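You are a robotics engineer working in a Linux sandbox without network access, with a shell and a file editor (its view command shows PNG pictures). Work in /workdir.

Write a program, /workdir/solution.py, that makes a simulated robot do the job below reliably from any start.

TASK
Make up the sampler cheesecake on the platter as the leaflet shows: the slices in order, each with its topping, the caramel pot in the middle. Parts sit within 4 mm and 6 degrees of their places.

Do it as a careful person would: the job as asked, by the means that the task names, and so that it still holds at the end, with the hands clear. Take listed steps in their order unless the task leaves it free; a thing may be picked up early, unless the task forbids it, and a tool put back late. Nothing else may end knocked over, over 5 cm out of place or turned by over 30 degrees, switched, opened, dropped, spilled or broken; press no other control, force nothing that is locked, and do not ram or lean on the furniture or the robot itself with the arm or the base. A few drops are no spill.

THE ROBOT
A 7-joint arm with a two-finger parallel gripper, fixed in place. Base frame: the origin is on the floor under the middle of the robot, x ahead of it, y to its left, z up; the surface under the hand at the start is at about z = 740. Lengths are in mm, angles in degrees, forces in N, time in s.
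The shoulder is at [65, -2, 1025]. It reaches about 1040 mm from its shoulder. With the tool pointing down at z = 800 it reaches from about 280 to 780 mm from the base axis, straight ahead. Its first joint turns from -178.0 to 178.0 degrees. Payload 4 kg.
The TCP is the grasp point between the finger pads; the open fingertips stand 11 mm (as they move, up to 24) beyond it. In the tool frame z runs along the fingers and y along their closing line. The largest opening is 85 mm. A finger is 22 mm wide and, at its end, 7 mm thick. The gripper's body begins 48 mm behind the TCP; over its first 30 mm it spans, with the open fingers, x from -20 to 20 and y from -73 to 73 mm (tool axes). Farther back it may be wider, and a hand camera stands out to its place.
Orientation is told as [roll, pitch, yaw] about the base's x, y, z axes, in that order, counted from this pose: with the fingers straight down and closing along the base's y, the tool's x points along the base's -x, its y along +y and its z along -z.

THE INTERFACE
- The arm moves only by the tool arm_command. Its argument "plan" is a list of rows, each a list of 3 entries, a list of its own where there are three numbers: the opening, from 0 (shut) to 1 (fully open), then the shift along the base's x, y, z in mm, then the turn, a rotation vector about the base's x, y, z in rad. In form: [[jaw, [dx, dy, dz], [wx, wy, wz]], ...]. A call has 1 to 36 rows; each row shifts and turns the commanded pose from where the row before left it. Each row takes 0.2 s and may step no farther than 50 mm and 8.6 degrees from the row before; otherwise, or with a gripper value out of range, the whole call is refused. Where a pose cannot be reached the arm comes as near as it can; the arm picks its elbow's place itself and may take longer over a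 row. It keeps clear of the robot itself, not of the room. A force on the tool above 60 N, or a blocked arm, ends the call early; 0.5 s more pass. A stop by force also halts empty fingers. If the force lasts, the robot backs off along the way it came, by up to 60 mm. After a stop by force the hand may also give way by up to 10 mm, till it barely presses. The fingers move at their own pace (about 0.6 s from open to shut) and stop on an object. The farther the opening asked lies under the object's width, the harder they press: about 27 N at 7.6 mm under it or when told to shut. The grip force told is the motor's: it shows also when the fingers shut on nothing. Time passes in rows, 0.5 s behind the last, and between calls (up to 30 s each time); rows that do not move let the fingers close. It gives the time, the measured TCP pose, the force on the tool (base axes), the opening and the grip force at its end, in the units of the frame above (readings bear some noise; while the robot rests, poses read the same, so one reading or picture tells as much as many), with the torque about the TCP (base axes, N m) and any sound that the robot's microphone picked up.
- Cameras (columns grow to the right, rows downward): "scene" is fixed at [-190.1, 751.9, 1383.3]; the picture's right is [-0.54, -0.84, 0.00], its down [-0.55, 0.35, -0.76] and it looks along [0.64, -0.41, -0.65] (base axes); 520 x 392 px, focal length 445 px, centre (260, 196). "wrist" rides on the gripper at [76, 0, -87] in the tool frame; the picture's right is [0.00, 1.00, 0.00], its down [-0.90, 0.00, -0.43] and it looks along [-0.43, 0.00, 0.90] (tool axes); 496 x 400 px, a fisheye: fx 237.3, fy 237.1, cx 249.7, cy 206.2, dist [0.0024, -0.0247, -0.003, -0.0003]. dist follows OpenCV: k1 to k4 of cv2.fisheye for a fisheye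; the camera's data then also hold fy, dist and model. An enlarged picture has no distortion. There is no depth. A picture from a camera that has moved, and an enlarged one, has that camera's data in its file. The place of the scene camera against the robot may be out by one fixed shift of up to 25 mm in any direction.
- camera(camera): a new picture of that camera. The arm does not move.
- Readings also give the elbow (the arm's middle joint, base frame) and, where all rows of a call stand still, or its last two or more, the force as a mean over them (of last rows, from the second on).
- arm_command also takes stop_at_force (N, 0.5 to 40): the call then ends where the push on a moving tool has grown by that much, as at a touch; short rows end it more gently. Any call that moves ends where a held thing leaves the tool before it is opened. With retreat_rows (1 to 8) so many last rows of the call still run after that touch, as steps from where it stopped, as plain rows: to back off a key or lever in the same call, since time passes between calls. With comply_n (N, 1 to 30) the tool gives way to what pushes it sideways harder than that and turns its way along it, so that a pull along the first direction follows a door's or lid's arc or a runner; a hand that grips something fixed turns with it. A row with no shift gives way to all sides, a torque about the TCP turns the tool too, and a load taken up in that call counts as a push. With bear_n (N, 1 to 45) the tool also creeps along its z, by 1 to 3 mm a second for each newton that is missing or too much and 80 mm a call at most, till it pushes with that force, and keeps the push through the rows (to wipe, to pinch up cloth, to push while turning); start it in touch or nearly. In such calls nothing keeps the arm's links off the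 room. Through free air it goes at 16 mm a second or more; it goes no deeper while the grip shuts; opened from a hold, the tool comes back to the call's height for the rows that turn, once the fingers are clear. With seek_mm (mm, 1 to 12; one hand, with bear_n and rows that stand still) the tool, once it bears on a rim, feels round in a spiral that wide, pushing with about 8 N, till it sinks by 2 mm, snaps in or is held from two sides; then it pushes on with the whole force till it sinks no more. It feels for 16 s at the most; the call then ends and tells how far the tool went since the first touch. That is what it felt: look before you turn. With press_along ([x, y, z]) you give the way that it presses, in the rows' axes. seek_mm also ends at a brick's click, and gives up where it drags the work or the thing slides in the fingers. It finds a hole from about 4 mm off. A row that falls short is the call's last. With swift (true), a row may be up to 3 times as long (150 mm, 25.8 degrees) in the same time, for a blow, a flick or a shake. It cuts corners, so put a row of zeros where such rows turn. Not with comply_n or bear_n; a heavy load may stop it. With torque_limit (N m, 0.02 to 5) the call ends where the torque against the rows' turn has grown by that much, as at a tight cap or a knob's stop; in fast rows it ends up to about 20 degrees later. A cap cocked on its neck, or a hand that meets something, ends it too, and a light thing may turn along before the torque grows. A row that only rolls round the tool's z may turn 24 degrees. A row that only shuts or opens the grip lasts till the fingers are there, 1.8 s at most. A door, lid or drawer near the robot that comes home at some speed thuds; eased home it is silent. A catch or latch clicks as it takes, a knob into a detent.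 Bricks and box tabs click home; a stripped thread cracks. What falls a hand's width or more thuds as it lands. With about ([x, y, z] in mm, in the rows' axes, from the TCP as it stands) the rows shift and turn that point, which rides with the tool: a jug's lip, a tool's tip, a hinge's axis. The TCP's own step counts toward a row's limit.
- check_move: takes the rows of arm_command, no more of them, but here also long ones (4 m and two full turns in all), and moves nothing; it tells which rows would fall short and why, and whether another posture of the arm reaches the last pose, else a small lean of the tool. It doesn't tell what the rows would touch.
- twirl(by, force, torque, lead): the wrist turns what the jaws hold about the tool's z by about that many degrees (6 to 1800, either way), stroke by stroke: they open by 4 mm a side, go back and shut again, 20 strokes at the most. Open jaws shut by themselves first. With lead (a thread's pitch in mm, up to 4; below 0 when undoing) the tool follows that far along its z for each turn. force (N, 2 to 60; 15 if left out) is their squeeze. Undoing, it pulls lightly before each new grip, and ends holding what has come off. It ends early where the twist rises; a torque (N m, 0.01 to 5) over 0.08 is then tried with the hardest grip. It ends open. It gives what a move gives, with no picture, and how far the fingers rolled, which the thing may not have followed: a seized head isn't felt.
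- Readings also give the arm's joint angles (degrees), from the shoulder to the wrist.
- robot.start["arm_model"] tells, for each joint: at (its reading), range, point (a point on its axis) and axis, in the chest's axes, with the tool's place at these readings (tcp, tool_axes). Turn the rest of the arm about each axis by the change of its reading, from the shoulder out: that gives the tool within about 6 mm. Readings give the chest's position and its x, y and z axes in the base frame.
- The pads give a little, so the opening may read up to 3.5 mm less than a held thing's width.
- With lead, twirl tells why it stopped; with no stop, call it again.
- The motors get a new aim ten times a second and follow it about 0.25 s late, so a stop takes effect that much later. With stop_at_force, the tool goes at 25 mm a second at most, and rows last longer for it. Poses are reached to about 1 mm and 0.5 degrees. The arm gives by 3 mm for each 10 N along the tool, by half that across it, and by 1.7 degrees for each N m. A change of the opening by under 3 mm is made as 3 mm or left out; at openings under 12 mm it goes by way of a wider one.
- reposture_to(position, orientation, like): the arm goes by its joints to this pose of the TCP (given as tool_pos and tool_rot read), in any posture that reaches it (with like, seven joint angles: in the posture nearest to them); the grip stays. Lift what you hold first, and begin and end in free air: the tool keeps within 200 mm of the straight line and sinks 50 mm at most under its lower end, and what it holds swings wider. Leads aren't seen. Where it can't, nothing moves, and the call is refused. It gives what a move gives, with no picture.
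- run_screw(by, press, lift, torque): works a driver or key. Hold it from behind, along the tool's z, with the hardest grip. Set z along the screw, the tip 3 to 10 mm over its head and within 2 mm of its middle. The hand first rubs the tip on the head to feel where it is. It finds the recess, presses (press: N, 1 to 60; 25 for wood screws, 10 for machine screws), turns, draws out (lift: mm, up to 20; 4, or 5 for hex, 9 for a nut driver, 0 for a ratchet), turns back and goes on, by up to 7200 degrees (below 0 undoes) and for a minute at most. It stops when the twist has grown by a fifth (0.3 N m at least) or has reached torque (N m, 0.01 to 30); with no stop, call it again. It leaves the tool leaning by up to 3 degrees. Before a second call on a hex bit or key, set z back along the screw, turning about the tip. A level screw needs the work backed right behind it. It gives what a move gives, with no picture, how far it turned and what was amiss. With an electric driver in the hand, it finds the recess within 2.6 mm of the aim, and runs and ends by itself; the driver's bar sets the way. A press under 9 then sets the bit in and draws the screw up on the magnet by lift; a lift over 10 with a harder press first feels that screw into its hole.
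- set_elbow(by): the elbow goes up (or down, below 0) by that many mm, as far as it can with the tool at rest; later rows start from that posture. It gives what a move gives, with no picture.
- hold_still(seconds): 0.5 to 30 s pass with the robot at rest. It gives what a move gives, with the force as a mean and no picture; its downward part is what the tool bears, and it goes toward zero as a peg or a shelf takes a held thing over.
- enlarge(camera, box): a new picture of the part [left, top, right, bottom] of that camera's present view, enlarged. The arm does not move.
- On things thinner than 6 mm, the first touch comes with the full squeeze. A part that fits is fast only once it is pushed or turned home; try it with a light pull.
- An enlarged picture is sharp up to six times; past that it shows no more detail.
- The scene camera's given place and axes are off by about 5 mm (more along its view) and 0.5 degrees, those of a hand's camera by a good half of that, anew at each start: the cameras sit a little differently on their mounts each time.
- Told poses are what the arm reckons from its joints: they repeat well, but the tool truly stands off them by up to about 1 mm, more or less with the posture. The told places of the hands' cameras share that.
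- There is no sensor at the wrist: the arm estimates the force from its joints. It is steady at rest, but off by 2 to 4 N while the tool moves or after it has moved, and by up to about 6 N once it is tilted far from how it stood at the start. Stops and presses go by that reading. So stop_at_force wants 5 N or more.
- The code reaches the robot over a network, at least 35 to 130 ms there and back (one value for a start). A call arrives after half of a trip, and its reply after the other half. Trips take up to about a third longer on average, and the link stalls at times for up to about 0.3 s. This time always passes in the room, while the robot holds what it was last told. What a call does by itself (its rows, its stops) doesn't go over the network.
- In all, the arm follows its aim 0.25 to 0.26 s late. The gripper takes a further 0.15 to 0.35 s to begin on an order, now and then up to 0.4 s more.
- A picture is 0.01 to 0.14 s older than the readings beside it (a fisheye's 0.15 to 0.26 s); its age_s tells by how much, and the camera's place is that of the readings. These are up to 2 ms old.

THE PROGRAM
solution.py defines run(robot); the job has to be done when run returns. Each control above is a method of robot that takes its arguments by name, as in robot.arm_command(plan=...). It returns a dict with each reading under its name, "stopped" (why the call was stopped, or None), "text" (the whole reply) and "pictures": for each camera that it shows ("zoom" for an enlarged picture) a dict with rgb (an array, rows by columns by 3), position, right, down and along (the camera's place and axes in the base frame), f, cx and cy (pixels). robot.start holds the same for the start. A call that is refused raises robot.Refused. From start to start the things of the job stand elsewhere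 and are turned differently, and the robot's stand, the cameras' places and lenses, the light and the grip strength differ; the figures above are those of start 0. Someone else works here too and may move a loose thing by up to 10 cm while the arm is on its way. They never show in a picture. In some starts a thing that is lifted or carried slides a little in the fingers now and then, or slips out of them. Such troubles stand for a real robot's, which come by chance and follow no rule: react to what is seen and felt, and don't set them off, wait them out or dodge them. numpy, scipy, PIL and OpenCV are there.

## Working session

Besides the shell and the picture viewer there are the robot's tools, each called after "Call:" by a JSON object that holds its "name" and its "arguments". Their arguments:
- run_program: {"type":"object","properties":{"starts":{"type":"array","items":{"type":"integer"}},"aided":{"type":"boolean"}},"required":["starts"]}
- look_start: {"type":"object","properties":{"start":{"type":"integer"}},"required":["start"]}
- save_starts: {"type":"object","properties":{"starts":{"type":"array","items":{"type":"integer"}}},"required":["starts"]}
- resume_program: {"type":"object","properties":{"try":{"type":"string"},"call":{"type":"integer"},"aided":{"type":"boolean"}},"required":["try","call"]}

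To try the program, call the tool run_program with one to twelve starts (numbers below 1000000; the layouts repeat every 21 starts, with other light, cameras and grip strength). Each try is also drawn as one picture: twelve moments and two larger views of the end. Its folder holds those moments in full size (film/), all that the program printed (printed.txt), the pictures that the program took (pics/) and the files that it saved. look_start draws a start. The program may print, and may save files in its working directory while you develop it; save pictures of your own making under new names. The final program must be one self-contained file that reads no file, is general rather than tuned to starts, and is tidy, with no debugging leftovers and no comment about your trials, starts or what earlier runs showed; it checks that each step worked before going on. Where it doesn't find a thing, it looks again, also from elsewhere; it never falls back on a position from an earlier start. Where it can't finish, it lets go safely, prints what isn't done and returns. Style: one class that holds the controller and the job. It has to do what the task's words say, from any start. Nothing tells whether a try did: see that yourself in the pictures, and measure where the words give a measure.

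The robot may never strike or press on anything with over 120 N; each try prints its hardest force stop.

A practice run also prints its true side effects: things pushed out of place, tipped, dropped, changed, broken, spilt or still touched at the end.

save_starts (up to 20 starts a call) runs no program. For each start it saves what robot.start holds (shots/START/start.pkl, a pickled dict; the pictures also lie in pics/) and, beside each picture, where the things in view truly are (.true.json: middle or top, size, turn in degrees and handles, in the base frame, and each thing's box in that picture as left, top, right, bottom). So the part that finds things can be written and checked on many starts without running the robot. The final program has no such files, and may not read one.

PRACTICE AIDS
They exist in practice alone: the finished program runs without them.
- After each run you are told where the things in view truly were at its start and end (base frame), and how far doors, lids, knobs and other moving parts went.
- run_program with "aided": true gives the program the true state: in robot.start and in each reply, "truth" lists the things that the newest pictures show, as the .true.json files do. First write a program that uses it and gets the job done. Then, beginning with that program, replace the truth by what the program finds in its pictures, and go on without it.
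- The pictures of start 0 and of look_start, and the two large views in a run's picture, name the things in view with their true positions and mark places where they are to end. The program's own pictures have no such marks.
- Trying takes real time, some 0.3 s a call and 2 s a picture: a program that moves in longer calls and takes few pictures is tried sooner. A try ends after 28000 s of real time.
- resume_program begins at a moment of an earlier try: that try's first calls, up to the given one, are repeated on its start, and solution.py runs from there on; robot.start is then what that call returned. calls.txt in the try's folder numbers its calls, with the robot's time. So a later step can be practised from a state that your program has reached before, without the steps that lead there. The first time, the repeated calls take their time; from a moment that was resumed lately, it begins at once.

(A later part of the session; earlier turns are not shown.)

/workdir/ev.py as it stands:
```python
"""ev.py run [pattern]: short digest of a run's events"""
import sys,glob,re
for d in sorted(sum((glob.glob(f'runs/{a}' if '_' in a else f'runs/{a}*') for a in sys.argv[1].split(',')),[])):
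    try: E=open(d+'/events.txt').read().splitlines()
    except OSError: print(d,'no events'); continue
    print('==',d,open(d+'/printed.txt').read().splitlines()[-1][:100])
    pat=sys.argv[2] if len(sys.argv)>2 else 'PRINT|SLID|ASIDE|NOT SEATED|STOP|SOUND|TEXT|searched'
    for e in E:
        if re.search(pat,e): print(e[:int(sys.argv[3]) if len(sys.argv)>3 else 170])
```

View /workdir/runs/024_start2/film.png

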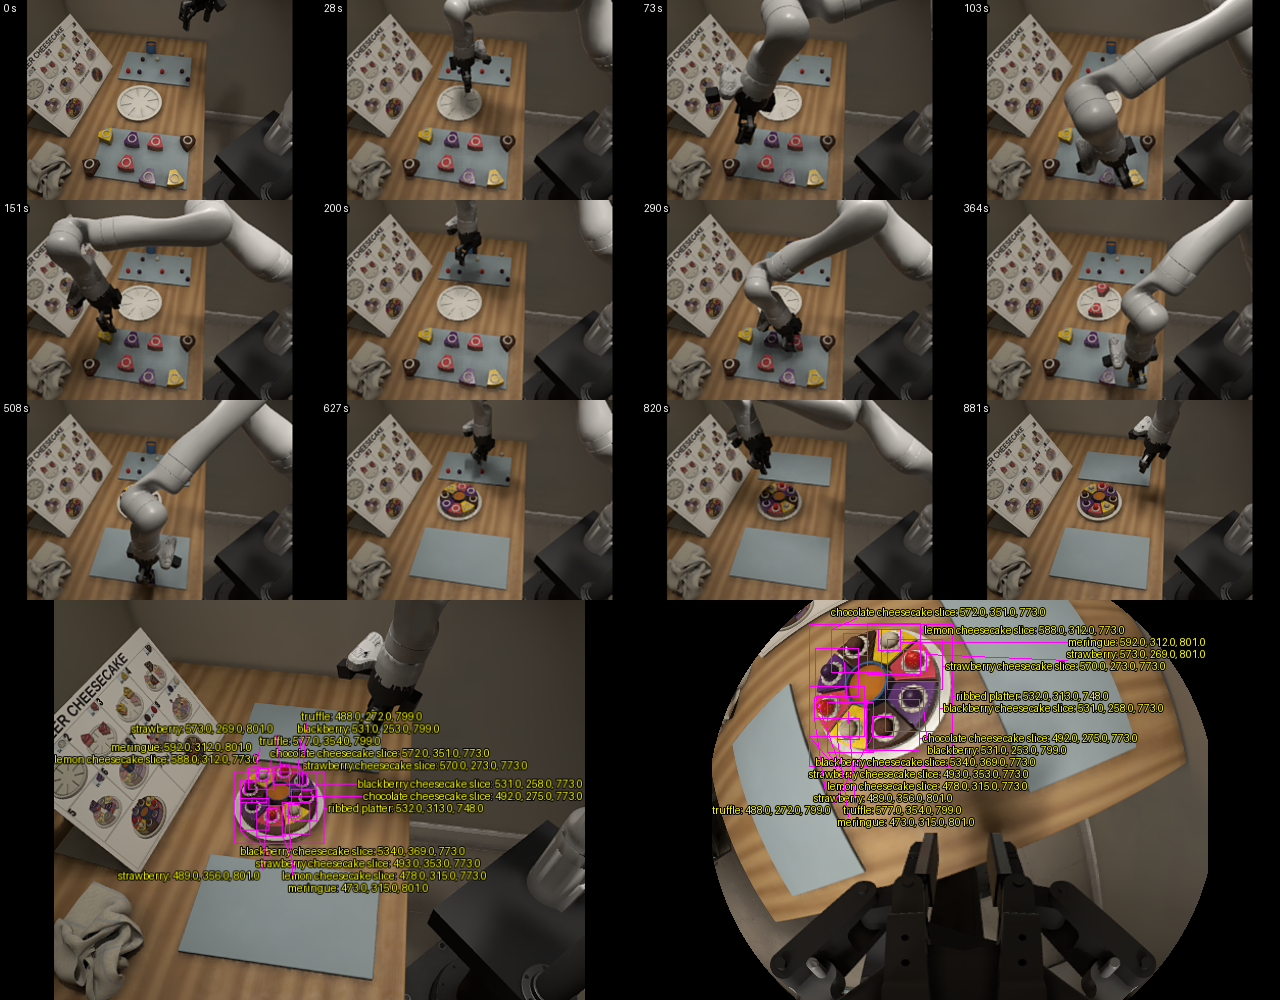

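```bash
cd /workdir && python3 ev.py 024_start5 . 170 | awk '/SEATED lemon slice/{c++} c>=2' | grep -v confirm | head -22 | cut -c1-165; python3 ev.py 024 'PRINT|SLID|STOP|SOUND|TEXT|NOT SEATED|calibrated' 150 | grep -v "sit in its"
```

```text
[225 p91 t409]    SEATED lemon slice a=0.71 d=[-0.6  0.  -0.4] tilt 0/0 dyaw 0.1 [-0.  -0.3  0. ] 0.1
[225 p91 t409] hold chocolate slice slant 12 pos [-4.8  0.  33.6] polar [732.4 232.2] lean 12
[232 p93 t426]    grip 50.0 ['48.7:49.6/3.3']
[233 p93 t428]    goal ASIDE [490.2 245.8 740.3] tilt 0 polar [493.5 180.6] lean 12
[235 p94 t432]    in hand  a=0.64 49.6 2.9 d=[-0.2 -0.4 -0.5] tilt 0/0 dyaw -0.2
[245 p97 t448] inspect chocolate slice [490.2 245.8 740.3] tilt 0 z 740.0 0.72 d=[-0.1  0.1 -0.3] tilt 0/0 dyaw -0.2
[245 p97 t448] hold chocolate slice slant 0 pos [ 0.   0.  34.1] polar [496.2 181. ] lean 0
[252 p99 t462]    grip 50.0 ['48.7:49.6/1.6', '48.6:49.6/3.2']
[253 p99 t464]    goal ASIDE [164.2 533.8 740.3] tilt 0 polar [543.5 190.9] lean 0
[255 p100 t468]    in hand  a=0.70 49.6 2.4 d=[0.1 0.2 0. ] tilt 0/0 dyaw -0.3
[265 p103 t485] inspect chocolate slice [164.2 533.8 740.3] tilt 0 z 740.0 0.73 d=[-0.7  0.1 -0.4] tilt 0/0 dyaw -0.1
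[265 p103 t485] hold chocolate slice slant 0 pos [ 0.   0.  34.1] polar [544.2 190.9] lean 0
[270 p105 t496]    grip 50.0 ['48.7:49.6/3.6']
[271 p105 t498]    goal ASIDE [490.2 245.8 740.3] tilt 0 polar [495.5 180. ] lean 0
[273 p106 t502]    in hand  a=0.72 49.6 2.9 d=[-0.4  0.3  0.2] tilt 0/0 dyaw -0.1
[283 p109 t518] inspect chocolate slice [490.2 245.8 740.3] tilt 0 z 740.0 0.72 d=[-0.6 -0.1 -0.3] tilt 0/0 dyaw -0.2
[283 p109 t518] hold chocolate slice slant 0 pos [ 0.   0.  34.1] polar [495.7 180.1] lean 0
[290 p111 t532]    grip 50.0 ['48.7:49.6/1.9', '48.6:49.6/2.2']
[291 p111 t534]    goal ASIDE [164.2 533.8 740.3] tilt 0 polar [544.1 191.1] lean 0
[293 p112 t539]    in hand  a=0.67 49.6 2.6 d=[ 0.1 -0.1 -0.5] tilt 0/0 dyaw -0.1
[303 p115 t555] inspect chocolate slice [164.2 533.8 740.3] tilt 0 z 740.0 0.74 d=[-0.4  0.  -0.3] tilt 0/0 dyaw 0.1
[303 p115 t555] hold chocolate slice slant 0 pos [ 0.   0.  34.1] polar [544.  191.1] lean 0
== runs/024_start2 seated 17 pictures 184 real 735s cpu 106s
[29 p11 t52] calibrated [531.8 313.  740. ] [-0.4 -1.4 -3.5] [ 0.4 -0.2 -0. ] d=[-0.2 -0.   0.5] tilt 0/0 dyaw 0.5
[248 p98 t455] STOP stopped in row 2: the held thing left the tool; the commanded pose is now the measured one [1.3, 1.2, -0.5] 49.5 4.1
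[443 p160 t796] PRINT The cheesecake is made up.
== runs/024_start22 seated 17 pictures 197 real 829s cpu 111s
[31 p11 t53] calibrated [508.8 363.7 740. ] [1.6 0.8 2.2] [-0.   0.1 -0.3] d=[-0.2 -0.3  0.5] tilt 0/0 dyaw 0.0
[167 p74 t311]    in hand SLID a=0.74 49.6 2.7 d=[-0.7 -0.6 -0.9] tilt 1/0 dyaw 0.2
[507 p173 t916] PRINT The cheesecake is made up.
== runs/024_start24 seated 17 pictures 208 real 911s cpu 124s
[29 p11 t53] calibrated [ 570.8 -105.5  740. ] [-0.2 -1.1 -3.5] [-0.1 -0.   0.1] d=[ 0.8 -0.5  0.5] tilt 0/0 dyaw 0.5
[249 p98 t461] STOP stopped in row 2: the held thing left the tool; the commanded pose is now the measured one [-0.7, 1.1, -1.2] 49.6 1.3
[541 p184 t982] PRINT The cheesecake is made up.
== runs/024_start37 seated 17 pictures 203 real 853s cpu 129s
[31 p11 t52] calibrated [462.4 320.3 740. ] [0.7 0.8 1.9] [ 0.2 -0.1 -0.1] d=[-0.6 -1.7  0.5] tilt 0/0 dyaw 0.0
[229 p89 t408]    in hand SLID a=0.74 49.7 2.8 d=[-0.7 -2.4 -1.3] tilt 0/0 dyaw -0.0
[527 p179 t961] PRINT The cheesecake is made up.
== runs/024_start5 seated 4 pictures 421 real 1668s cpu 259s
[27 p10 t52] calibrated [618.2 403.8 740. ] [-2.3 -0.7  3. ] [ 0.2 -0.1 -0.2] d=[-0.8 -0.2  0.5] tilt 0/0 dyaw 0.0
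[193 p83 t360]    in hand SLID a=0.67 49.6 3.2 d=[ 0.3  0.7 -0.2] tilt 2/0 dyaw 0.9
[1238 p421 t2247] PRINT Not in place: chocolate slice, chocolate slice, blackberry slice, blackberry slice, caramel pot, truffle, truffle, strawberry,
== runs/024_start6 seated 17 pictures 203 real 862s cpu 113s
[27 p11 t50] calibrated [566.7 419.9 740. ] [-0.2 -3.  -3.8] [-0.  -0.2 -0.3] d=[ 0.7 -0.1  0.5] tilt 0/0 dyaw -0.5
[158 p73 t301] STOP stopped in row 2: the held thing left the tool; the commanded pose is now the measured one [-1.1, -0.5, 0.5] 49.7 0.1
[182 p79 t346]    in hand SLID a=0.65 49.7 1.7 d=[-0.3 -0.7 -1.6] tilt 1/0 dyaw -0.7
[219 p90 t407] STOP stopped in row 2: the held thing left the tool; the commanded pose is now the measured one [-2.5, 0.9, 1.3] 50.1 0.3
[288 p111 t527] STOP stopped in row 2: the held thing left the tool; the commanded pose is now the measured one [-0.6, -0.6, 0.5] 49.7 1.4
[528 p179 t939] PRINT The cheesecake is made up.
== runs/024_start8 seated 17 pictures 185 real 760s cpu 110s
[29 p11 t51] calibrated [502.  428.2 740. ] [2.9 0.3 2.6] [ 0.1 -0.  -0.1] d=[-0.   0.2  0.5] tilt 0/0 dyaw -0.5
[216 p89 t399]    in hand SLID a=0.71 49.5 2.8 d=[-0.1 -0.3 -1.5] tilt 0/0 dyaw -0.7
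[229 p94 t419] STOP stopped in row 2: the held thing left the tool; the commanded pose is now the measured one [0.2, 1.0, -0.9] 51.7 0.0
[451 p161 t810] PRINT The cheesecake is made up.
== runs/024_start9 seated 17 pictures 197 real 781s cpu 116s
[27 p11 t50] calibrated [462.9 401.3 740. ] [-4.7  0.2  3.5] [ 0.2 -0.2 -0.2] d=[-1.1  0.3  0.5] tilt 0/0 dyaw 0.0
[156 p73 t301] STOP stopped in row 2: the held thing left the tool; the commanded pose is now the measured one [0.9, 0.1, -0.1] 49.6 2.2
[233 p94 t430]    in hand SLID a=0.72 49.6 1.3 d=[-0.   0.3  0.9] tilt 2/0 dyaw 0.2
[488 p173 t881] PRINT The cheesecake is made up.
```

```bash
cd /workdir && wc -l src/*.py && cat src/a_geo.py
```

```text
  192 src/a_geo.py
  186 src/b_vis.py
  298 src/c_map.py
  116 src/d_plan.py
  616 src/e_job.py
   70 src/z_dev.py
 1478 total
"""Make up the sampler cheesecake: find the parts with the hand camera and set them on the platter.

Lengths are in mm, angles in degrees. A thing is a namespace with a kind, a flavour and a pose (pos, rot),
whose origin is the middle of its foot; a slice's x axis runs from its narrow end to its round end.
"""
from contextlib import suppress
from functools import lru_cache
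from itertools import chain, combinations, islice, product
from types import SimpleNamespace

import cv2
import numpy as np
from scipy import ndimage
from scipy.linalg import block_diag
from scipy.spatial.transform import Rotation

# The leaflet: flavours counter-clockwise (twice round), and the toppings in the order in which they go on.
FLAVOURS = ("strawberry", "lemon", "chocolate", "blackberry")
TOPPINGS = {"chocolate": "truffle", "strawberry": "strawberry", "blackberry": "blackberry", "lemon": "meringue"}

TABLE_Z = 740.0
BOARD_HEIGHT = 10.0
PLATTER_RADIUS, RIM_RADIUS, RIM_HEIGHT, FLOOR_HEIGHT = 96.0, 84.0, 17.0, 12.0
SLICE_MIDDLE = 55.0                     # from the cake's centre to a slice's origin
SLICE_HEIGHT, CRUST_HEIGHT = 34.5, 8.0
RING_SEAT = np.array([5.0, 0.0, 35.8])  # where the topping stands in a slice's cream ring
RING_RADIUS, RING_TUBE, RING_HEIGHT = 14.0, 3.0, 38.3
POT_WALL, CARAMEL_HEIGHT = 3.0, 42.5
PLATTER_LEVELS = FLOOR_HEIGHT + np.array([0, RING_SEAT[2], CARAMEL_HEIGHT])
PROFILES = {                            # (height, radius) of the round things
    "platter": ((0, 88), (RIM_HEIGHT, PLATTER_RADIUS)),
    "pot": ((0, 26), (4, 27.5), (27, 27.5), (50, 27.5)),
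    "truffle": ((0, 8), (3, 10.1), (11, 10.5), (16.3, 9.1), (20, 5.2), (21.3, 0.5)),
    "blackberry": ((0, 7.5), (3, 10), (11, 10.5), (16, 9.5), (20, 7), (23, 3)),
    "strawberry": ((0, 8), (3, 10.1), (11, 10.5), (19, 8.3), (25, 4.5), (27, 0.5)),
    "meringue": ((0, 9), (3, 10.5), (11, 10.4), (15, 9), (19, 6), (26, 0.5)),
}
ROUGHNESS = {"meringue": 1.1, "blackberry": 0.8}  # how far their outlines stray from these profiles

UP = np.array([0.0, 0.0, 1.0])
TOOL_DOWN = np.diag([-1.0, 1.0, -1.0])
SHOULDER = np.array([60.0, 0.0, 1025.0])
UPPER_ARM, FOREARM, WRIST_TO_TCP = 420.8, 314.4, 309.5
FULL_OPENING = 85.0
CAMERA_PLACE = np.array([76.0, 0.0, -87.0])
CAMERA_AXES = np.array([[0, 1, 0], [-0.9018, 0, -0.4322], [-0.4322, 0, 0.9018]])


# ---------------------------------------------------------------- geometry

def unit(v):
    return v / np.maximum(np.linalg.norm(v, axis=-1, keepdims=True), 1e-9)


def turn(axis, degrees):
    return Rotation.from_rotvec(np.radians(degrees) * unit(np.asarray(axis, float))).as_matrix()


def heading(degrees):
    return np.array([np.cos(np.radians(degrees)), np.sin(np.radians(degrees)), 0.0])


def bearing(v):
    return np.degrees(np.arctan2(v[1], v[0]))


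def wrap(degrees, period=360.0):
    return (degrees + period / 2) % period - period / 2


def angle_between(a, b):
    return np.degrees(np.arccos(np.clip(unit(a) @ unit(b), -1, 1)))


def swing(a, b):
    """The least rotation that takes direction a to direction b."""
    return turn(np.cross(a, b), angle_between(a, b))


def level_distance(a, b):
    return np.linalg.norm((a - b)[..., :2], axis=-1)


def circle(radius, height, count):
    a = np.linspace(0, 2 * np.pi, count, endpoint=False)
    return np.c_[radius * np.cos(a), radius * np.sin(a), np.full(count, height)]


def make_thing(kind, flavour, pos, rot=np.eye(3)):
    return SimpleNamespace(kind=kind, flavour=flavour, pos=np.array(pos, float), rot=np.array(rot, float))


def posed(thing, pos, rot):
    return make_thing(thing.kind, thing.flavour, pos, rot)


def placed(thing, points):
    """Points of a thing's own frame, in the frame that it stands in."""
    return points @ thing.rot.T + thing.pos


def tilt(thing):
    return angle_between(thing.rot[:, 2], UP)


def is_topping(thing):
    return thing.kind in TOPPINGS.values()


def alike(a, b):
    return (a.kind, a.flavour) == (b.kind, b.flavour)


def name(thing):
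    return thing.kind if is_topping(thing) or not thing.flavour else f"{thing.flavour} {thing.kind}"


@lru_cache
def slice_plan():
    """The corners of a slice's foot, counter-clockwise."""
    arc = [80 * heading(a) for a in np.linspace(-21.25, 21.25, 7)]
    return np.array([[30, -10.6, 0], *arc, [30, 10.6, 0]]) - [SLICE_MIDDLE, 0, 0]


@lru_cache
def mesh(kind):
    """Points on a thing's surface, dense enough to stand for it when clearances are checked."""
    if kind == "slice":
        plan = slice_plan()
        rim = np.vstack([np.linspace(a, b, int(np.linalg.norm(b - a) / 5) + 1, endpoint=False)
                         for a, b in zip(plan, np.roll(plan, -1, 0))])
        walls = [rim + z * UP for z in np.linspace(0, SLICE_HEIGHT, 5)]
        ring = circle(RING_RADIUS + 1, RING_HEIGHT + RING_TUBE, 16) + RING_SEAT * [1, 1, 0]
        return np.vstack([*walls, ring, 0.8 * rim[::2] + SLICE_HEIGHT * UP])
    return np.vstack([circle(r, z, 72 if r > 50 else 24) for z, r in PROFILES[kind]])


def middle(thing):
    points = mesh(thing.kind)
    return placed(thing, (points.min(0) + points.max(0)) / 2)


def lowest(thing):
    return placed(thing, mesh(thing.kind))[:, 2].min()


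def radius(thing):
    return np.linalg.norm(placed(thing, mesh(thing.kind)) - middle(thing), axis=1).max()


def overlap(a, b):
    return np.linalg.norm(middle(a) - middle(b)) < 0.75 * (radius(a) + radius(b))


def fingertip(opening):
    """How far the fingertips stand beyond the TCP; they swing on a four-bar link."""
    return np.sqrt(57.5 ** 2 - (opening / 2 - 5.5) ** 2) - 33


def hand_boxes(opening):
    """Boxes (low corner, high corner) in the tool frame that enclose pads, links, body, camera and wrist."""
    tip, half = fingertip(opening), opening / 2
    finger = np.array([[[-11, half, tip - 38], [11, half + 7, tip]],
                       [[-8, half, tip - 38], [8, half + 14, tip - 9]],
                       [[-14, half, tip - 60], [14, half + 22, tip - 36]],
                       [[-20, half - 3, -78], [20, max(half + 32, 64), tip - 54]]])
    other = np.sort(finger * [1, -1, 1], axis=1)
    rest = [[[-20, -45, -78], [20, 45, -48]],
            [[-48, -48, -360], [48, 48, -78]],
            [[40, -48, -150], [100, 48, -78]]]
    return np.concatenate([finger, other, rest])


def box_corners(boxes):
    return np.stack([boxes[:, [i, j, k], [0, 1, 2]] for i, j, k in product((0, 1), repeat=3)], axis=1)


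def within_reach(pos, rot, slack=0.0):
    """Whether the arm, with its elbow up, holds this tool pose with some room (less the slack) left in every joint."""
    x, _, z = rot.T
    arm = pos - WRIST_TO_TCP * z - SHOULDER
    span, out = np.linalg.norm(arm), np.hypot(*arm[:2])
    if not 290 - 5 * slack < span < 724 + slack or out < 130 - 2 * slack:
        return False
    side = unit(np.cross(arm, UP))
    bend = np.degrees(np.arccos((FOREARM ** 2 + span ** 2 - UPPER_ARM ** 2) / (2 * FOREARM * span)))
    forearm = turn(side, -bend) @ unit(arm)
    flex = np.cross(z, forearm)
    roll = angle_between(np.cross(flex, z), x)
    return 12 - slack < angle_between(forearm, z) < 112 + slack and angle_between(flex, side) < 100 + 2 * slack \
        and roll < 158 + slack
```

```bash
cd /workdir && cat src/d_plan.py && cat t27.py
```

```text
# ---------------------------------------------------------------- holds and paths

GAP = 4.0                               # between an open pad and the thing
HOVER = 60.0                            # how far above a grip the hand looks before it goes down
CARRY_Z = 820.0                         # the lowest that hand and load go on their way
MOST_LEAN = 62.0
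MOST_ROUNDS = 16                        # how often the table is looked over anew before the job is given up
TOUCH, MOST_SQUEEZE = 0.4, 6.0          # grip forces in N; more would dent soft food
SQUEEZES = {                            # how far under a thing's outer width the fingers go, and the force that holds it
    "slice": (1.3, 2.0), "pot": (3.5, 8.0), "truffle": (1.1, 1.2), "strawberry": (1.1, 1.2),
    "blackberry": (1.4, 1.0), "meringue": (1.7, 1.2)}
BOX_MARGINS = np.array([0, 0.5, 2, 4] * 2 + [4, 8, 8])
GRIPS = {                               # the point between the pads, and how far behind the fingertips it may lie
    "slice": (np.array([3.0, 0, 23]), (10, 5)),
    "pot": (np.array([0.0, 0, 45]), (6.5, 5)),
    "topping": (np.array([0.0, 0, 11]), (4.5, 3)),
}


def drops(thing):
    """From how far above a surface a thing may be let go."""
    return (0.5, 1.5, 2.5) if is_topping(thing) else (0.3,)


def grip_width(held):
    """The width between the pads of a thing whose pose is given in the tool frame."""
    return np.ptp(mesh(held.kind) @ held.rot[1])


def centred(held):
    across = placed(held, mesh(held.kind))[:, 1]
    return posed(held, held.pos - [0, (across.min() + across.max()) / 2, 0], held.rot)


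def seen_from(thing, pos, rot):
    return posed(thing, (thing.pos - pos) @ rot, rot.T @ thing.rot)


def carried(held, pos, rot):
    return posed(held, pos + rot @ held.pos, rot @ held.rot)


def tool_pose(held, thing):
    """The pose of the tool when what it holds stands as the thing does."""
    rot = thing.rot @ held.rot.T
    return thing.pos - rot @ held.pos, rot


def way_out(rot):
    """The direction along the pads that is nearest to straight up."""
    return unit(UP - rot[2, 1] * rot[:, 1])


def holds(thing):
    """The ways to hold a thing, each as a penalty and the thing's pose in the tool frame."""
    anchor, depths = GRIPS["topping" if is_topping(thing) else thing.kind]
    angles = (90, -90, 22.5, -22.5, 157.5, -157.5) if thing.kind == "slice" else range(0, 360, 15)
    for spin, slant in product(angles, range(-180, 180, 6)):
        rot = turn(heading(90), slant) @ TOOL_DOWN @ turn(UP, spin)
        up = rot @ thing.rot[2]
        if -up[2] < np.cos(np.radians(MOST_LEAN)) or (abs(up[1]) > 0.3 and thing.kind != "slice"):
            continue
        tip = fingertip(grip_width(posed(thing, anchor, rot)))
        for depth, aside in product(depths, (0, -5, 5)):
            held = centred(posed(thing, [aside, 0, tip - depth] - rot @ anchor, rot))
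            yield 0.08 * abs(slant) + 0.4 * abs(aside) + 2 * (depth < depths[0]) + 12 * (spin % 15 > 0), held


def resting_sides(held, thing):
    """Groups of directions of a thing's frame that may point down when it is set aside, the most useful first."""
    if held.kind == "slice":
        flanks = [heading(112.5), heading(-112.5)]
    else:
        flanks = [unit(sign * np.cross(held.rot[1], UP) + 0.15 * UP) for sign in (-1, 1)]
    return [-UP], flanks if tilt(thing) > 125 else [], [-thing.rot[2]]


def resting(held, down, spot):
    """The thing on a spot of the table, with this direction of its own frame pointing down."""
    thing = posed(held, spot, swing(down, -UP))
    return posed(thing, 2 * spot - [*middle(thing)[:2], lowest(thing)], thing.rot)


def polar(pos, rot):
    """A tool pose as distance, bearing, height, lean and twist; in these terms straight paths suit the arm."""
    facing = bearing(pos - SHOULDER)
    own = turn(UP, -facing) @ rot
    lean = swing(-UP, own[:, 2])
    twist = bearing((lean.T @ own @ TOOL_DOWN)[:, 0]) % 360
    return np.r_[level_distance(pos, SHOULDER), facing, pos[2], Rotation.from_matrix(lean).as_rotvec(), twist]


def from_polar(values):
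    distance, facing, height, *lean, twist = values
    rot = turn(UP, facing) @ Rotation.from_rotvec(lean).as_matrix() @ turn(UP, twist) @ TOOL_DOWN
    return SHOULDER * [1, 1, 0] + distance * heading(facing) + height * UP, rot


def sweep(start, end):
    """Tool poses in short steps from one pose to another."""
    a, b = polar(*start), polar(*end)
    turning = abs(b[1] - a[1]) + abs(b[6] - a[6]) + np.degrees(np.linalg.norm(b[3:6] - a[3:6]))
    count = int(max(np.linalg.norm(end[0] - start[0]) / 30, turning / 7.5)) + 2
    return [from_polar(values) for values in np.linspace(a, b, count)]


def camera_pose(eye, lean, twist=180.0):
    """The tool pose that puts the camera at eye; with a lean of 25 and no other twist it looks straight down."""
    rot = turn(UP, bearing(eye - SHOULDER) + twist) @ turn(heading(90), lean) @ TOOL_DOWN
    return eye - rot @ CAMERA_PLACE, rot


def camera_ray(pos, rot, target):
    """From the hand's camera to the target: to the right, down and ahead in the picture."""
    return CAMERA_AXES @ ((target - pos) @ rot - CAMERA_PLACE)
from dev import *
class R: start=dict(tool_pos=[0,0,0],tool_rot=[0,0,0],width=0,grip_force=0,**{'joint angles':[0]*7})
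def job(run):
    J=SamplerCake(R); vars(J).update(pickle.load(open(f'runs/{run}/state.pkl','rb'))); return J
if __name__=='__main__':
    J=job('022_start16'); slot=J.open_slots()[0]; t=[x for x in J.loose if alike(x,slot)][0]
    print(name(t),t.pos,t.rot[:,2],bearing(t.pos-SHOULDER))
    for k in range(4):
        t0=time.time(); t,held=J.choose_part(slot); J.forget(t); J.held,J.taken=held,t
        g,on=J.choose_goal(slot); print(on,g.pos,g.rot[:,2],tilt(g),angle_between(tool_pose(held,t)[1][:,2],-UP),angle_between(tool_pose(held,g)[1][:,2],-UP),time.time()-t0)
        if on: break
        J.held=None; J.loose.insert(0,at_rest(g,[740,750]))
```

```bash
cd /workdir && sed -n 1,420p src/e_job.py
```

```text
# ---------------------------------------------------------------- the controller and the job

class SamplerCake:
    """Keeps track of the things on the table, and moves them to their slots on the platter one by one.

    A step that fails raises RuntimeError; the hand then backs off, looks the table over again and carries on.
    """

    def __init__(self, robot):
        self.robot = robot
        self.read(robot.start)
        self.opening = FULL_OPENING
        self.white, self.mount = np.zeros(3), np.zeros(6)
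        self.centre = self.platter = self.table = None
        self.loose = []
        self.held = None                # in the tool frame
        self.warned = None              # the last place where the fingers' way down was checked
        self.taken = None               # the held thing as it stood
        self.illusion = None            # its true pose, in the frame of the pose that it appears to have in the hand
        parts = [("slice", flavour) for flavour in FLAVOURS] + [("pot", "caramel")]
        parts += [(kind, flavour) for flavour, kind in TOPPINGS.items()]
        self.slots = [SimpleNamespace(kind=kind, flavour=flavour, sector=sector, thing=None) for kind, flavour in parts
                      for sector in ([0] if kind == "pot" else range(FLAVOURS.index(flavour), 8, 4))]

    # ------------------------------------------------------------ moving

    def read(self, reply):
        self.pos = np.array(reply["tool_pos"], float)
        self.rot = Rotation.from_euler("xyz", reply["tool_rot"], degrees=True).as_matrix() @ TOOL_DOWN
        self.width, self.squeeze, self.elbow_swing = reply["width"], reply["grip_force"], reply["joint angles"][2]

    def follow(self, poses, step=40.0, **options):
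        """Go through these tool poses along straight lines, and come to rest."""
        jaw, rows, (pos, rot) = self.opening / FULL_OPENING, [], (self.pos, self.rot)
        for next_pos, next_rot in poses:
            shift, spin = next_pos - pos, Rotation.from_matrix(next_rot @ rot.T).as_rotvec()
            count = int(max(np.linalg.norm(shift) / step, np.degrees(np.linalg.norm(spin)) / 8.2)) + 1
            rows += [[jaw, (shift / count).tolist(), (spin / count).tolist()]] * count
            pos, rot = next_pos, next_rot
        rows += [[jaw, [0, 0, 0], [0, 0, 0]]] * 2
        for first in range(0, len(rows), 36):
            reply = self.robot.arm_command(plan=rows[first:first + 36], **options)
            self.read(reply)
            if reply["stopped"] and poses:
                raise RuntimeError(f"the arm stopped: {reply['stopped']}")
        if np.linalg.norm(self.pos - pos) > 8:
            raise RuntimeError("the arm fell short")

    def settle(self, pos, rot, tolerance):
        """Take out what a move has left of its error."""
        for _ in range(4):
            error = Rotation.from_matrix(rot @ self.rot.T).as_rotvec()
            if max(np.linalg.norm(pos - self.pos), np.degrees(np.linalg.norm(error))) < tolerance:
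                break
            self.follow([(self.pos + 0.7 * (pos - self.pos), Rotation.from_rotvec(0.7 * error).as_matrix() @ self.rot)])

    def set_opening(self, opening):
        self.opening = opening
        self.follow([])

    def travel(self, pos, rot):
        """Go to a pose over everything that is on the table, as low as that is safe."""
        cloud, here = self.obstacles(), (self.pos, self.rot)
        own = box_corners(hand_boxes(self.width)).reshape(-1, 3)
        if self.held:
            own = np.vstack([own, placed(self.held, mesh(self.held.kind))])
        inward = from_polar([500, bearing(self.pos + pos - 2 * SHOULDER), max(self.pos[2], pos[2]), 0, 0, 0, 180])
        for route in (sweep(here, (pos, rot)), sweep(here, inward) + sweep(inward, (pos, rot))):
            for floor in CARRY_Z + np.array([0, 15, 50, 230]):
                path = [(p + max(0, floor - p[2] - (own @ r[2]).min()) * UP, r) for p, r in route]
                if all(within_reach(*pose, 6) and self.clearance(*pose, self.opening, cloud, self.held) > 4
                       for pose in path[1:-1]):
                    self.follow(path + [(pos, rot)])
                    if abs(self.elbow_swing) > 25:
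                        self.read(self.robot.set_elbow(by=300))
                        self.follow([])
                    return
        raise RuntimeError("there is no clear way for the hand")

    def unwind(self):
        """Rise, and take the posture that all paths start from: elbow up, wrist in the middle of its range."""
        self.follow([(self.pos * [1, 1, 0] + 1100 * UP, self.rot)])
        facing = float(bearing(self.centre - SHOULDER))
        pos, rot = camera_pose(SHOULDER + 400 * heading(facing) + 150 * UP, 25)
        orientation = Rotation.from_matrix(rot @ TOOL_DOWN).as_euler("xyz", degrees=True)
        self.read(self.robot.reposture_to(position=pos.tolist(), orientation=orientation.tolist(),
                                          like=[facing, 0, 0, 90, 0, 60, 0]))

    # ------------------------------------------------------------ what is where

    def seated(self):
        return [slot.thing for slot in self.slots if slot.thing]

    def open_slots(self):
        return [slot for slot in self.slots if not slot.thing]

    def others(self, *but):
        return [other for other in self.loose + self.seated() if not any(other is thing for thing in but)]

    def forget(self, thing):
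        self.loose = [other for other in self.loose if other is not thing]
        for slot in self.slots:
            if slot.thing is thing:
                slot.thing = None

    def obstacles(self, *but):
        """Points on everything that the hand has to keep clear of."""
        if not self.table:
            return np.zeros((0, 3))
        return np.vstack([self.table.clutter] + [placed(t, mesh(t.kind)) for t in self.others(*but) + [self.platter]])

    def support(self, points):
        """The height of table, board or platter under these points."""
        if not self.table:
            return np.full(points.shape[:-1], TABLE_Z)
        out = level_distance(points, self.platter.pos)
        return np.select([out < RIM_RADIUS, out < PLATTER_RADIUS], [TABLE_Z + FLOOR_HEIGHT, TABLE_Z + RIM_HEIGHT],
                         self.table.height[cells(self.table, points)])

    def headroom(self, pos, rot, opening):
        """How far the hand stays from the surface under it and from the wall."""
        corners = box_corners(hand_boxes(opening)) @ rot.T + pos
        gaps = corners[..., 2] - self.support(corners)
        if self.table:
            gaps = np.minimum(gaps, self.table.wall - corners @ self.table.right)
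        return (gaps.min(axis=1) - BOX_MARGINS).min()

    def clearance(self, pos, rot, opening, cloud, load=None):
        """How far the hand, and its load if one is given, stay from everything."""
        boxes, margins = hand_boxes(opening), BOX_MARGINS
        if load:
            points = placed(load, mesh(load.kind))
            boxes, margins = np.vstack([boxes, [[points.min(axis=0), points.max(axis=0)]]]), np.r_[margins, 0]
        near = (cloud - pos) @ rot
        near = near[np.all((near > boxes[:, 0].min(axis=0) - 20) & (near < boxes[:, 1].max(axis=0) + 20), axis=1)]
        outside = np.maximum(np.maximum(boxes[:, :1] - near, near - boxes[:, 1:]), 0)
        gaps = np.sqrt(np.einsum("ijk,ijk->ij", outside, outside).min(axis=1, initial=400))
        return min((gaps - margins).min(), self.headroom(pos, rot, opening))

    def slice_under(self, slot):
        return next(other.thing for other in self.slots if other.kind == "slice" and other.sector == slot.sector)

    def seat(self, slot):
        """The pose that the leaflet gives a slot's part."""
        pos, rot = self.platter.pos + FLOOR_HEIGHT * UP, np.eye(3)
        if slot.kind == "slice":
            rot = self.platter.rot @ turn(UP, 45 * slot.sector)
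            pos = pos + SLICE_MIDDLE * rot[:, 0]
        elif slot.kind != "pot":
            pos = placed(self.slice_under(slot), RING_SEAT)
        return make_thing(slot.kind, slot.flavour, pos, rot)

    def missing(self, thing):
        """Whether a part like this one is still to be found."""
        at_hand = self.loose + ([self.held] if self.held else [])
        return sum(alike(slot, thing) for slot in self.open_slots()) > sum(alike(other, thing) for other in at_hand)

    # ------------------------------------------------------------ looking

    def picture(self, box, show_load=False):
        """A part of the hand camera's view, without the fingers and what they hold."""
        picture = self.robot.enlarge(camera="wrist", box=[int(side) for side in box])["pictures"]["zoom"]
        view = mounted(make_view(picture, self.pos + self.rot @ CAMERA_PLACE, self.white), self.mount)
        for corners in box_corners(hand_boxes(self.width)[:9]):
            blank_out(view, corners @ self.rot.T + self.pos)
        if self.held and not show_load:
            blank_out(view, placed(carried(self.held, self.pos, self.rot), mesh(self.held.kind)), 2)
        return view

    def look_at(self, thing, margin=12.0, show_load=False):
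        lens, ray = self.robot.start["pictures"]["wrist"], camera_ray(self.pos, self.rot, middle(thing))
        spot = lens["f"] * np.arccos(unit(ray)[2]) * unit(ray[:2]) + [lens["cx"], lens["cy"]]
        half = max(40, lens["f"] * np.arctan((radius(thing) + margin) / np.linalg.norm(ray)))
        return self.picture(np.clip(np.r_[spot - half, spot + half], 0, 2 * lens["rgb"].shape[1::-1]), show_load)

    def look_round(self, thing, margin=12.0):
        """Close views of a thing from three sides, as far apart as the arm and the room allow."""
        target, cloud, stations = middle(thing), self.obstacles(), []
        for side in bearing(target - SHOULDER) + np.arange(0, 360, 30):
            eye = target + 140 * heading(side) + 215 * UP
            for pose in (camera_pose(eye, lean) for lean in (0, -12, 12, 25, 38)):
                _, down, ahead = unit(camera_ray(*pose, target))
                if -0.6 < down < -0.05 and ahead > 0.72 and within_reach(*pose) \
                        and self.clearance(*pose, self.opening, cloud, self.held) > 8:
                    stations.append((eye, pose))
                    break
        if len(stations) < 3:
            raise RuntimeError(f"the hand can't get round the {name(thing)}")
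        three = max(combinations(stations, 3), key=lambda s: np.cross(s[1][0] - s[0][0], s[2][0] - s[0][0])[2].round())
        views = []
        for _, pose in three:
            self.travel(*pose)
            views.append(self.look_at(thing, margin))
        return views

    def sight_platter(self):
        """Find the platter from high up: from over where it last was, or else from elsewhere."""
        last = (self.platter.pos if self.platter else self.centre) - SHOULDER
        for distance, aside in ((np.hypot(*last[:2]) - 70, 0), (300, -30), (300, 30)):
            self.travel(*camera_pose(SHOULDER + distance * heading(bearing(last) + aside) + 125 * UP, 25))
            view = self.picture(OVERVIEW)
            platter = find_platter(view, view.eye)
            if agreement(platter, [view]) > 0.35:
                return platter, view
        raise RuntimeError("the platter isn't to be seen")

    def calibrate_camera(self):
        """Learn the light, and how the camera sits on the hand, from views of the empty platter from all round."""
        platter, view = self.sight_platter()
        wood = np.median(sample(view, placed(platter, circle(PLATTER_RADIUS + 10, 0, 100))[None])[0], axis=0)
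        self.white = self.white + wood - WOOD_TO_WHITE
        views, target, facing = [view], middle(platter), bearing(platter.pos - SHOULDER)
        for twist, lean, ray in CALIBRATION_VIEWS:
            rot = turn(UP, facing + twist) @ turn(heading(90), lean) @ TOOL_DOWN
            pos = target - rot @ (CAMERA_PLACE + ray @ CAMERA_AXES)
            if within_reach(pos, rot):
                self.travel(pos, rot)
                views.append(self.look_at(platter))
        platter, mount = calibrate(views, platter)
        views = [mounted(view, mount) for view in views]
        if len(views) < 8 or min(agreement(platter, [view]) for view in views) < 0.4:
            raise RuntimeError("the views of the platter don't agree")
        self.platter = posed(platter, platter.pos, turn(UP, rib_bearing(platter, views[1:]) + 22.5))
        self.mount = mount
        return views

    def locate_platter(self):
        """Measure the platter's pose anew, with what is on it, and give the views that this took."""
        old, (platter, _) = self.platter, self.sight_platter()
        if level_distance(platter.pos, old.pos) > 3:
            self.shift_platter(posed(old, platter.pos, old.rot))
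        views = self.look_round(self.platter)
        bare = [hidden_by(view, self.seated(), self.platter) for view in views]
        self.shift_platter(fit(self.platter, bare, (3, 2, 1.5, 1), (0, 1)))
        if level_distance(self.platter.pos, old.pos) > 1:
            platter, slices = self.platter, [thing for thing in self.seated() if thing.kind == "slice"]
            spin = cake_spin(platter, slices, views) if slices else \
                wrap(rib_bearing(platter, views) + 22.5 - bearing(platter.rot[:, 0]), 45)
            self.shift_platter(posed(platter, platter.pos, turn(UP, spin) @ platter.rot))
        return views

    def shift_platter(self, platter):
        for slot in self.slots:
            if slot.thing:
                slot.thing = carried(seen_from(slot.thing, self.platter.pos, self.platter.rot), platter.pos, platter.rot)
        self.platter = platter

    def survey(self, aside, known):
        """Map the table from above, and find and measure the parts that are still to go on the platter."""
        frame, out = turn(UP, bearing(self.centre - SHOULDER)), level_distance(self.centre, SHOULDER)
        stations = [(max(out - 210, 310), left) for left in (-310, -155, 0, 155, 310)]
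        stations += [(out + 10, left) for left in (300, 100, -100, -300)]
        views = []
        for ahead, left in stations:
            self.travel(*camera_pose(SHOULDER + frame @ [ahead, left + aside, 125], 25))
            views.append(self.picture(SURVEY))
        self.table = map_table(views, self.platter)
        if not self.seated():
            spin = 45 * np.round((bearing(self.table.right) - bearing(self.platter.rot[:, 0])) / 45)
            self.platter.rot = turn(UP, spin) @ self.platter.rot
        for small, height, size in ((False, 35, 24), (True, 16, 8)):
            for view, thing in product(views, [self.platter] if small else self.others()):
                blank_out(view, placed(thing, mesh(thing.kind)), 3)
            kinds = {(slot.kind, slot.flavour) for slot in self.slots if is_topping(slot) == small and self.missing(slot)}
            for guess in candidates(views, self.table, sorted(kinds), height, size):
                new = all(level_distance(guess.pos, middle(other)) > 1.5 * size for other in self.loose)
                if new and self.missing(guess) and self.adopt(guess, showing(guess, views) or views, known):
                    for view in views:
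                        blank_out(view, placed(self.loose[-1], mesh(guess.kind)), 3)

    def search_cake(self, views):
        """Look on top of the cake for the toppings that aren't on the table."""
        for slot in self.open_slots():
            if is_topping(slot) and self.missing(slot):
                for view, thing in product(views, filter(is_topping, self.others())):
                    blank_out(view, placed(thing, mesh(thing.kind)))
                guess = find_stray(slot, self.platter.pos, views)
                thing = guess and self.inspect(guess)
                if thing:
                    self.loose.append(thing)

    def adopt(self, guess, far_views, known):
        """Add a thing to the loose ones if it is known to be there, or if a close look bears the guess out."""
        guess = (find_large_pose if guess.kind == "slice" else find_level_pose)(guess, far_views)
        if agreement(guess, far_views) < 0.3:
            return False
        same = [other for other in known if alike(guess, other) and level_distance(middle(guess), middle(other)) < 4]
        thing = same[0] if same else self.inspect(guess)
        if thing:
            self.loose.append(thing)
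        return bool(thing)

    def inspect(self, guess):
        """A thing's pose from close views, or None if it isn't there."""
        views = [hidden_by(view, self.others(guess), guess) for view in self.look_round(guess)]
        on_platter = level_distance(guess.pos, self.platter.pos) < PLATTER_RADIUS
        levels = TABLE_Z + np.array(PLATTER_LEVELS if on_platter else (0, BOARD_HEIGHT))
        if is_topping(guess):
            thing = find_topping_pose(guess, views, levels)
        else:
            thing = best_fit([guess, find_large_pose(guess, views)], views, (3, 2, 1.5, 1, 1))
        if agreement(thing, views) < 0.5 or colour_share(thing, views) < 0.25:
            return None
        return fit(at_rest(thing, levels), views, (1.5, 1), (0, 1))

    def confirm(self, thing, view):
        """A thing's pose, refined by one view; it has to be about where it is thought to be."""
        views = [hidden_by(view, self.others(thing), thing)]
        found = fit(thing, views, (3, 2, 1.5, 1, 0.7), (0, 1, 5) if thing.kind == "slice" else (0, 1))
        if agreement(found, views) < 0.42 or level_distance(found.pos, thing.pos) > 4:
            raise RuntimeError(f"the {name(thing)} isn't where it was")
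        return found

    def check_landing(self, held, thing, view):
        """See that nothing has come to stand where the fingers are to go."""
        view = changed(view, clear=view.clear.copy())
        for other in self.others() + [thing, self.platter]:
            blank_out(view, placed(other, mesh(other.kind)), 3)
        pos, rot = tool_pose(held, thing)
        half, tip = grip_width(held) / 2 + GAP, fingertip(grip_width(held))
        for side in (-1, 1):
            zone = np.array(list(product(range(-12, 13, 3), side * (half + np.arange(0, 13, 3)), (tip, tip - 6))))
            zone = (zone @ rot.T + pos)[None]
            for flavour in FLAVOURS:
                shade = 0.45 * (flavour == "chocolate")     # wood in the shade looks much like it
                if sample(view, zone, view.colours[flavour] & view.clear).mean() > 0.15 + shade:
                    raise RuntimeError(f"something stands beside the {name(thing)}")

    def in_tool_frame(self, view):
        return changed(view, eye=(view.eye - self.pos) @ self.rot, axes=view.axes @ self.rot)

    def has_slid(self):
        """See that the thing is still between the fingers, and note how it sits there now."""
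        if self.squeeze < TOUCH:
            raise RuntimeError(f"the {name(self.held)} is out of the fingers")
        view = self.in_tool_frame(self.look_at(carried(self.held, self.pos, self.rot), show_load=True))
        apparent = find_held_pose(self.held, view)
        held = centred(carried(self.illusion, apparent.pos, apparent.rot))
        if not differ(held, self.held, 2 if is_topping(held) else 1.2, 2):
            return False
        self.held = held
        return True

    # ------------------------------------------------------------ planning

    def cost(self, held, thing, cloud):
        """How awkward it is for the hand to take or leave a thing at this pose; infinite if it can't be done."""
        (pos, rot), width = tool_pose(held, thing), grip_width(held)
        way, lean = way_out(rot), angle_between(rot[:, 2], -UP)
        if lean > MOST_LEAN or self.headroom(pos, rot, width) < 1 \
                or not (within_reach(pos, rot) and within_reach(pos + (HOVER + 15) * way, rot)):
            return np.inf
        room = np.inf
        for back, opening in ((0, width), (0, width + 2 * GAP), (20, width + 2 * GAP), (HOVER, width + 2 * GAP)):
            room = min(room, self.clearance(pos + back * way, rot, opening, cloud))
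            if room < 1:
                return np.inf
        return 8 / room + lean / 20 + (abs(polar(pos, rot)[6] - 180) / 90) ** 2

    def seats(self, held, slot):
        """The poses in which a thing may be let go on its seat, with penalties."""
        seat = self.seat(slot)
        for spin, drop in product([0] if slot.kind == "slice" else range(0, 360, 30), drops(held)):
            yield drop, posed(seat, seat.pos + drop * UP, turn(UP, spin) @ seat.rot)

    def rests(self, held, downs, spots):
        """The poses in which a thing may be let go on a free spot, with penalties.

        A topping rights itself a little. What stays on its side is best left across the arm, as the hand leans
        farthest that way.
        """
        for down, slack, drop in product(downs, (0, 8, 16) if is_topping(held) else (0,), drops(held)):
            down = turn(np.cross(down, held.rot[2]), min(slack, angle_between(down, held.rot[2]))) @ down
            for spot in spots:
                thing = resting(held, down, spot + drop * UP)
                if self.headroom(*tool_pose(held, thing), grip_width(held)) < 1:
                    break
                for spin in range(0, 360, 30):
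                    rot = turn(UP, spin) @ thing.rot
                    lengthwise = abs(rot[:, 2] @ heading(bearing(spot - SHOULDER)))
                    yield drop + 0.3 * slack + 12 * lengthwise, turned(thing, rot)

    def free_spots(self, *but):
        """The roomiest level spots of the table in easy reach."""
        table = self.table
        free = table.room > 0
        free[cells(table, self.obstacles(*but))] = False
        free &= level_distance(table.grid, self.platter.pos) > PLATTER_RADIUS
        room = CELL * ndimage.distance_transform_edt(free) * (abs(level_distance(table.grid, SHOULDER) - 560) < 110)
        return [np.r_[table.grid[cell][:2], table.height[cell]] for cell in islice(peaks(room, 45, 120), 3)]

    def best_goal(self, held, goals, cloud):
        rated = [(penalty + self.cost(held, goal, cloud), goal) for penalty, goal in goals]
        return min(rated, key=lambda pair: pair[0], default=(np.inf, None))

    def stages(self, thing, slot, spots):
        """Where a held thing may go, best first: to its seat, or else to a free spot for a better hold."""
        yield lambda held: self.seats(held, slot) if alike(thing, slot) else []
        for k in range(3):
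            yield lambda held: ((penalty, goal) for penalty, goal in self.rests(held, resting_sides(held, thing)[k], spots)
                                if differ(goal, thing, 60, 25))

    def options(self, thing, cloud):
        """The holds in which the hand can take a thing, with their costs, the best first."""
        options = [(penalty + self.cost(held, thing, cloud), held) for penalty, held in holds(thing)]
        return sorted((option for option in options if option[0] < np.inf), key=lambda option: option[0])

    def choose_hold(self, thing, slot):
        """The hold that brings a thing nearest to its seat, or None if it can't be taken."""
        cloud = self.obstacles(thing)
        options = self.options(thing, cloud)
        for goals in self.stages(thing, slot, self.free_spots(thing)):
            plans = ((cost + self.best_goal(held, goals(held), cloud)[0], held) for cost, held in options)
            plans = list(islice((plan for plan in plans if plan[0] < np.inf), 10))
            if plans:
                return min(plans, key=lambda plan: plan[0])[1]
        return None

    def in_the_way(self, thing):
```

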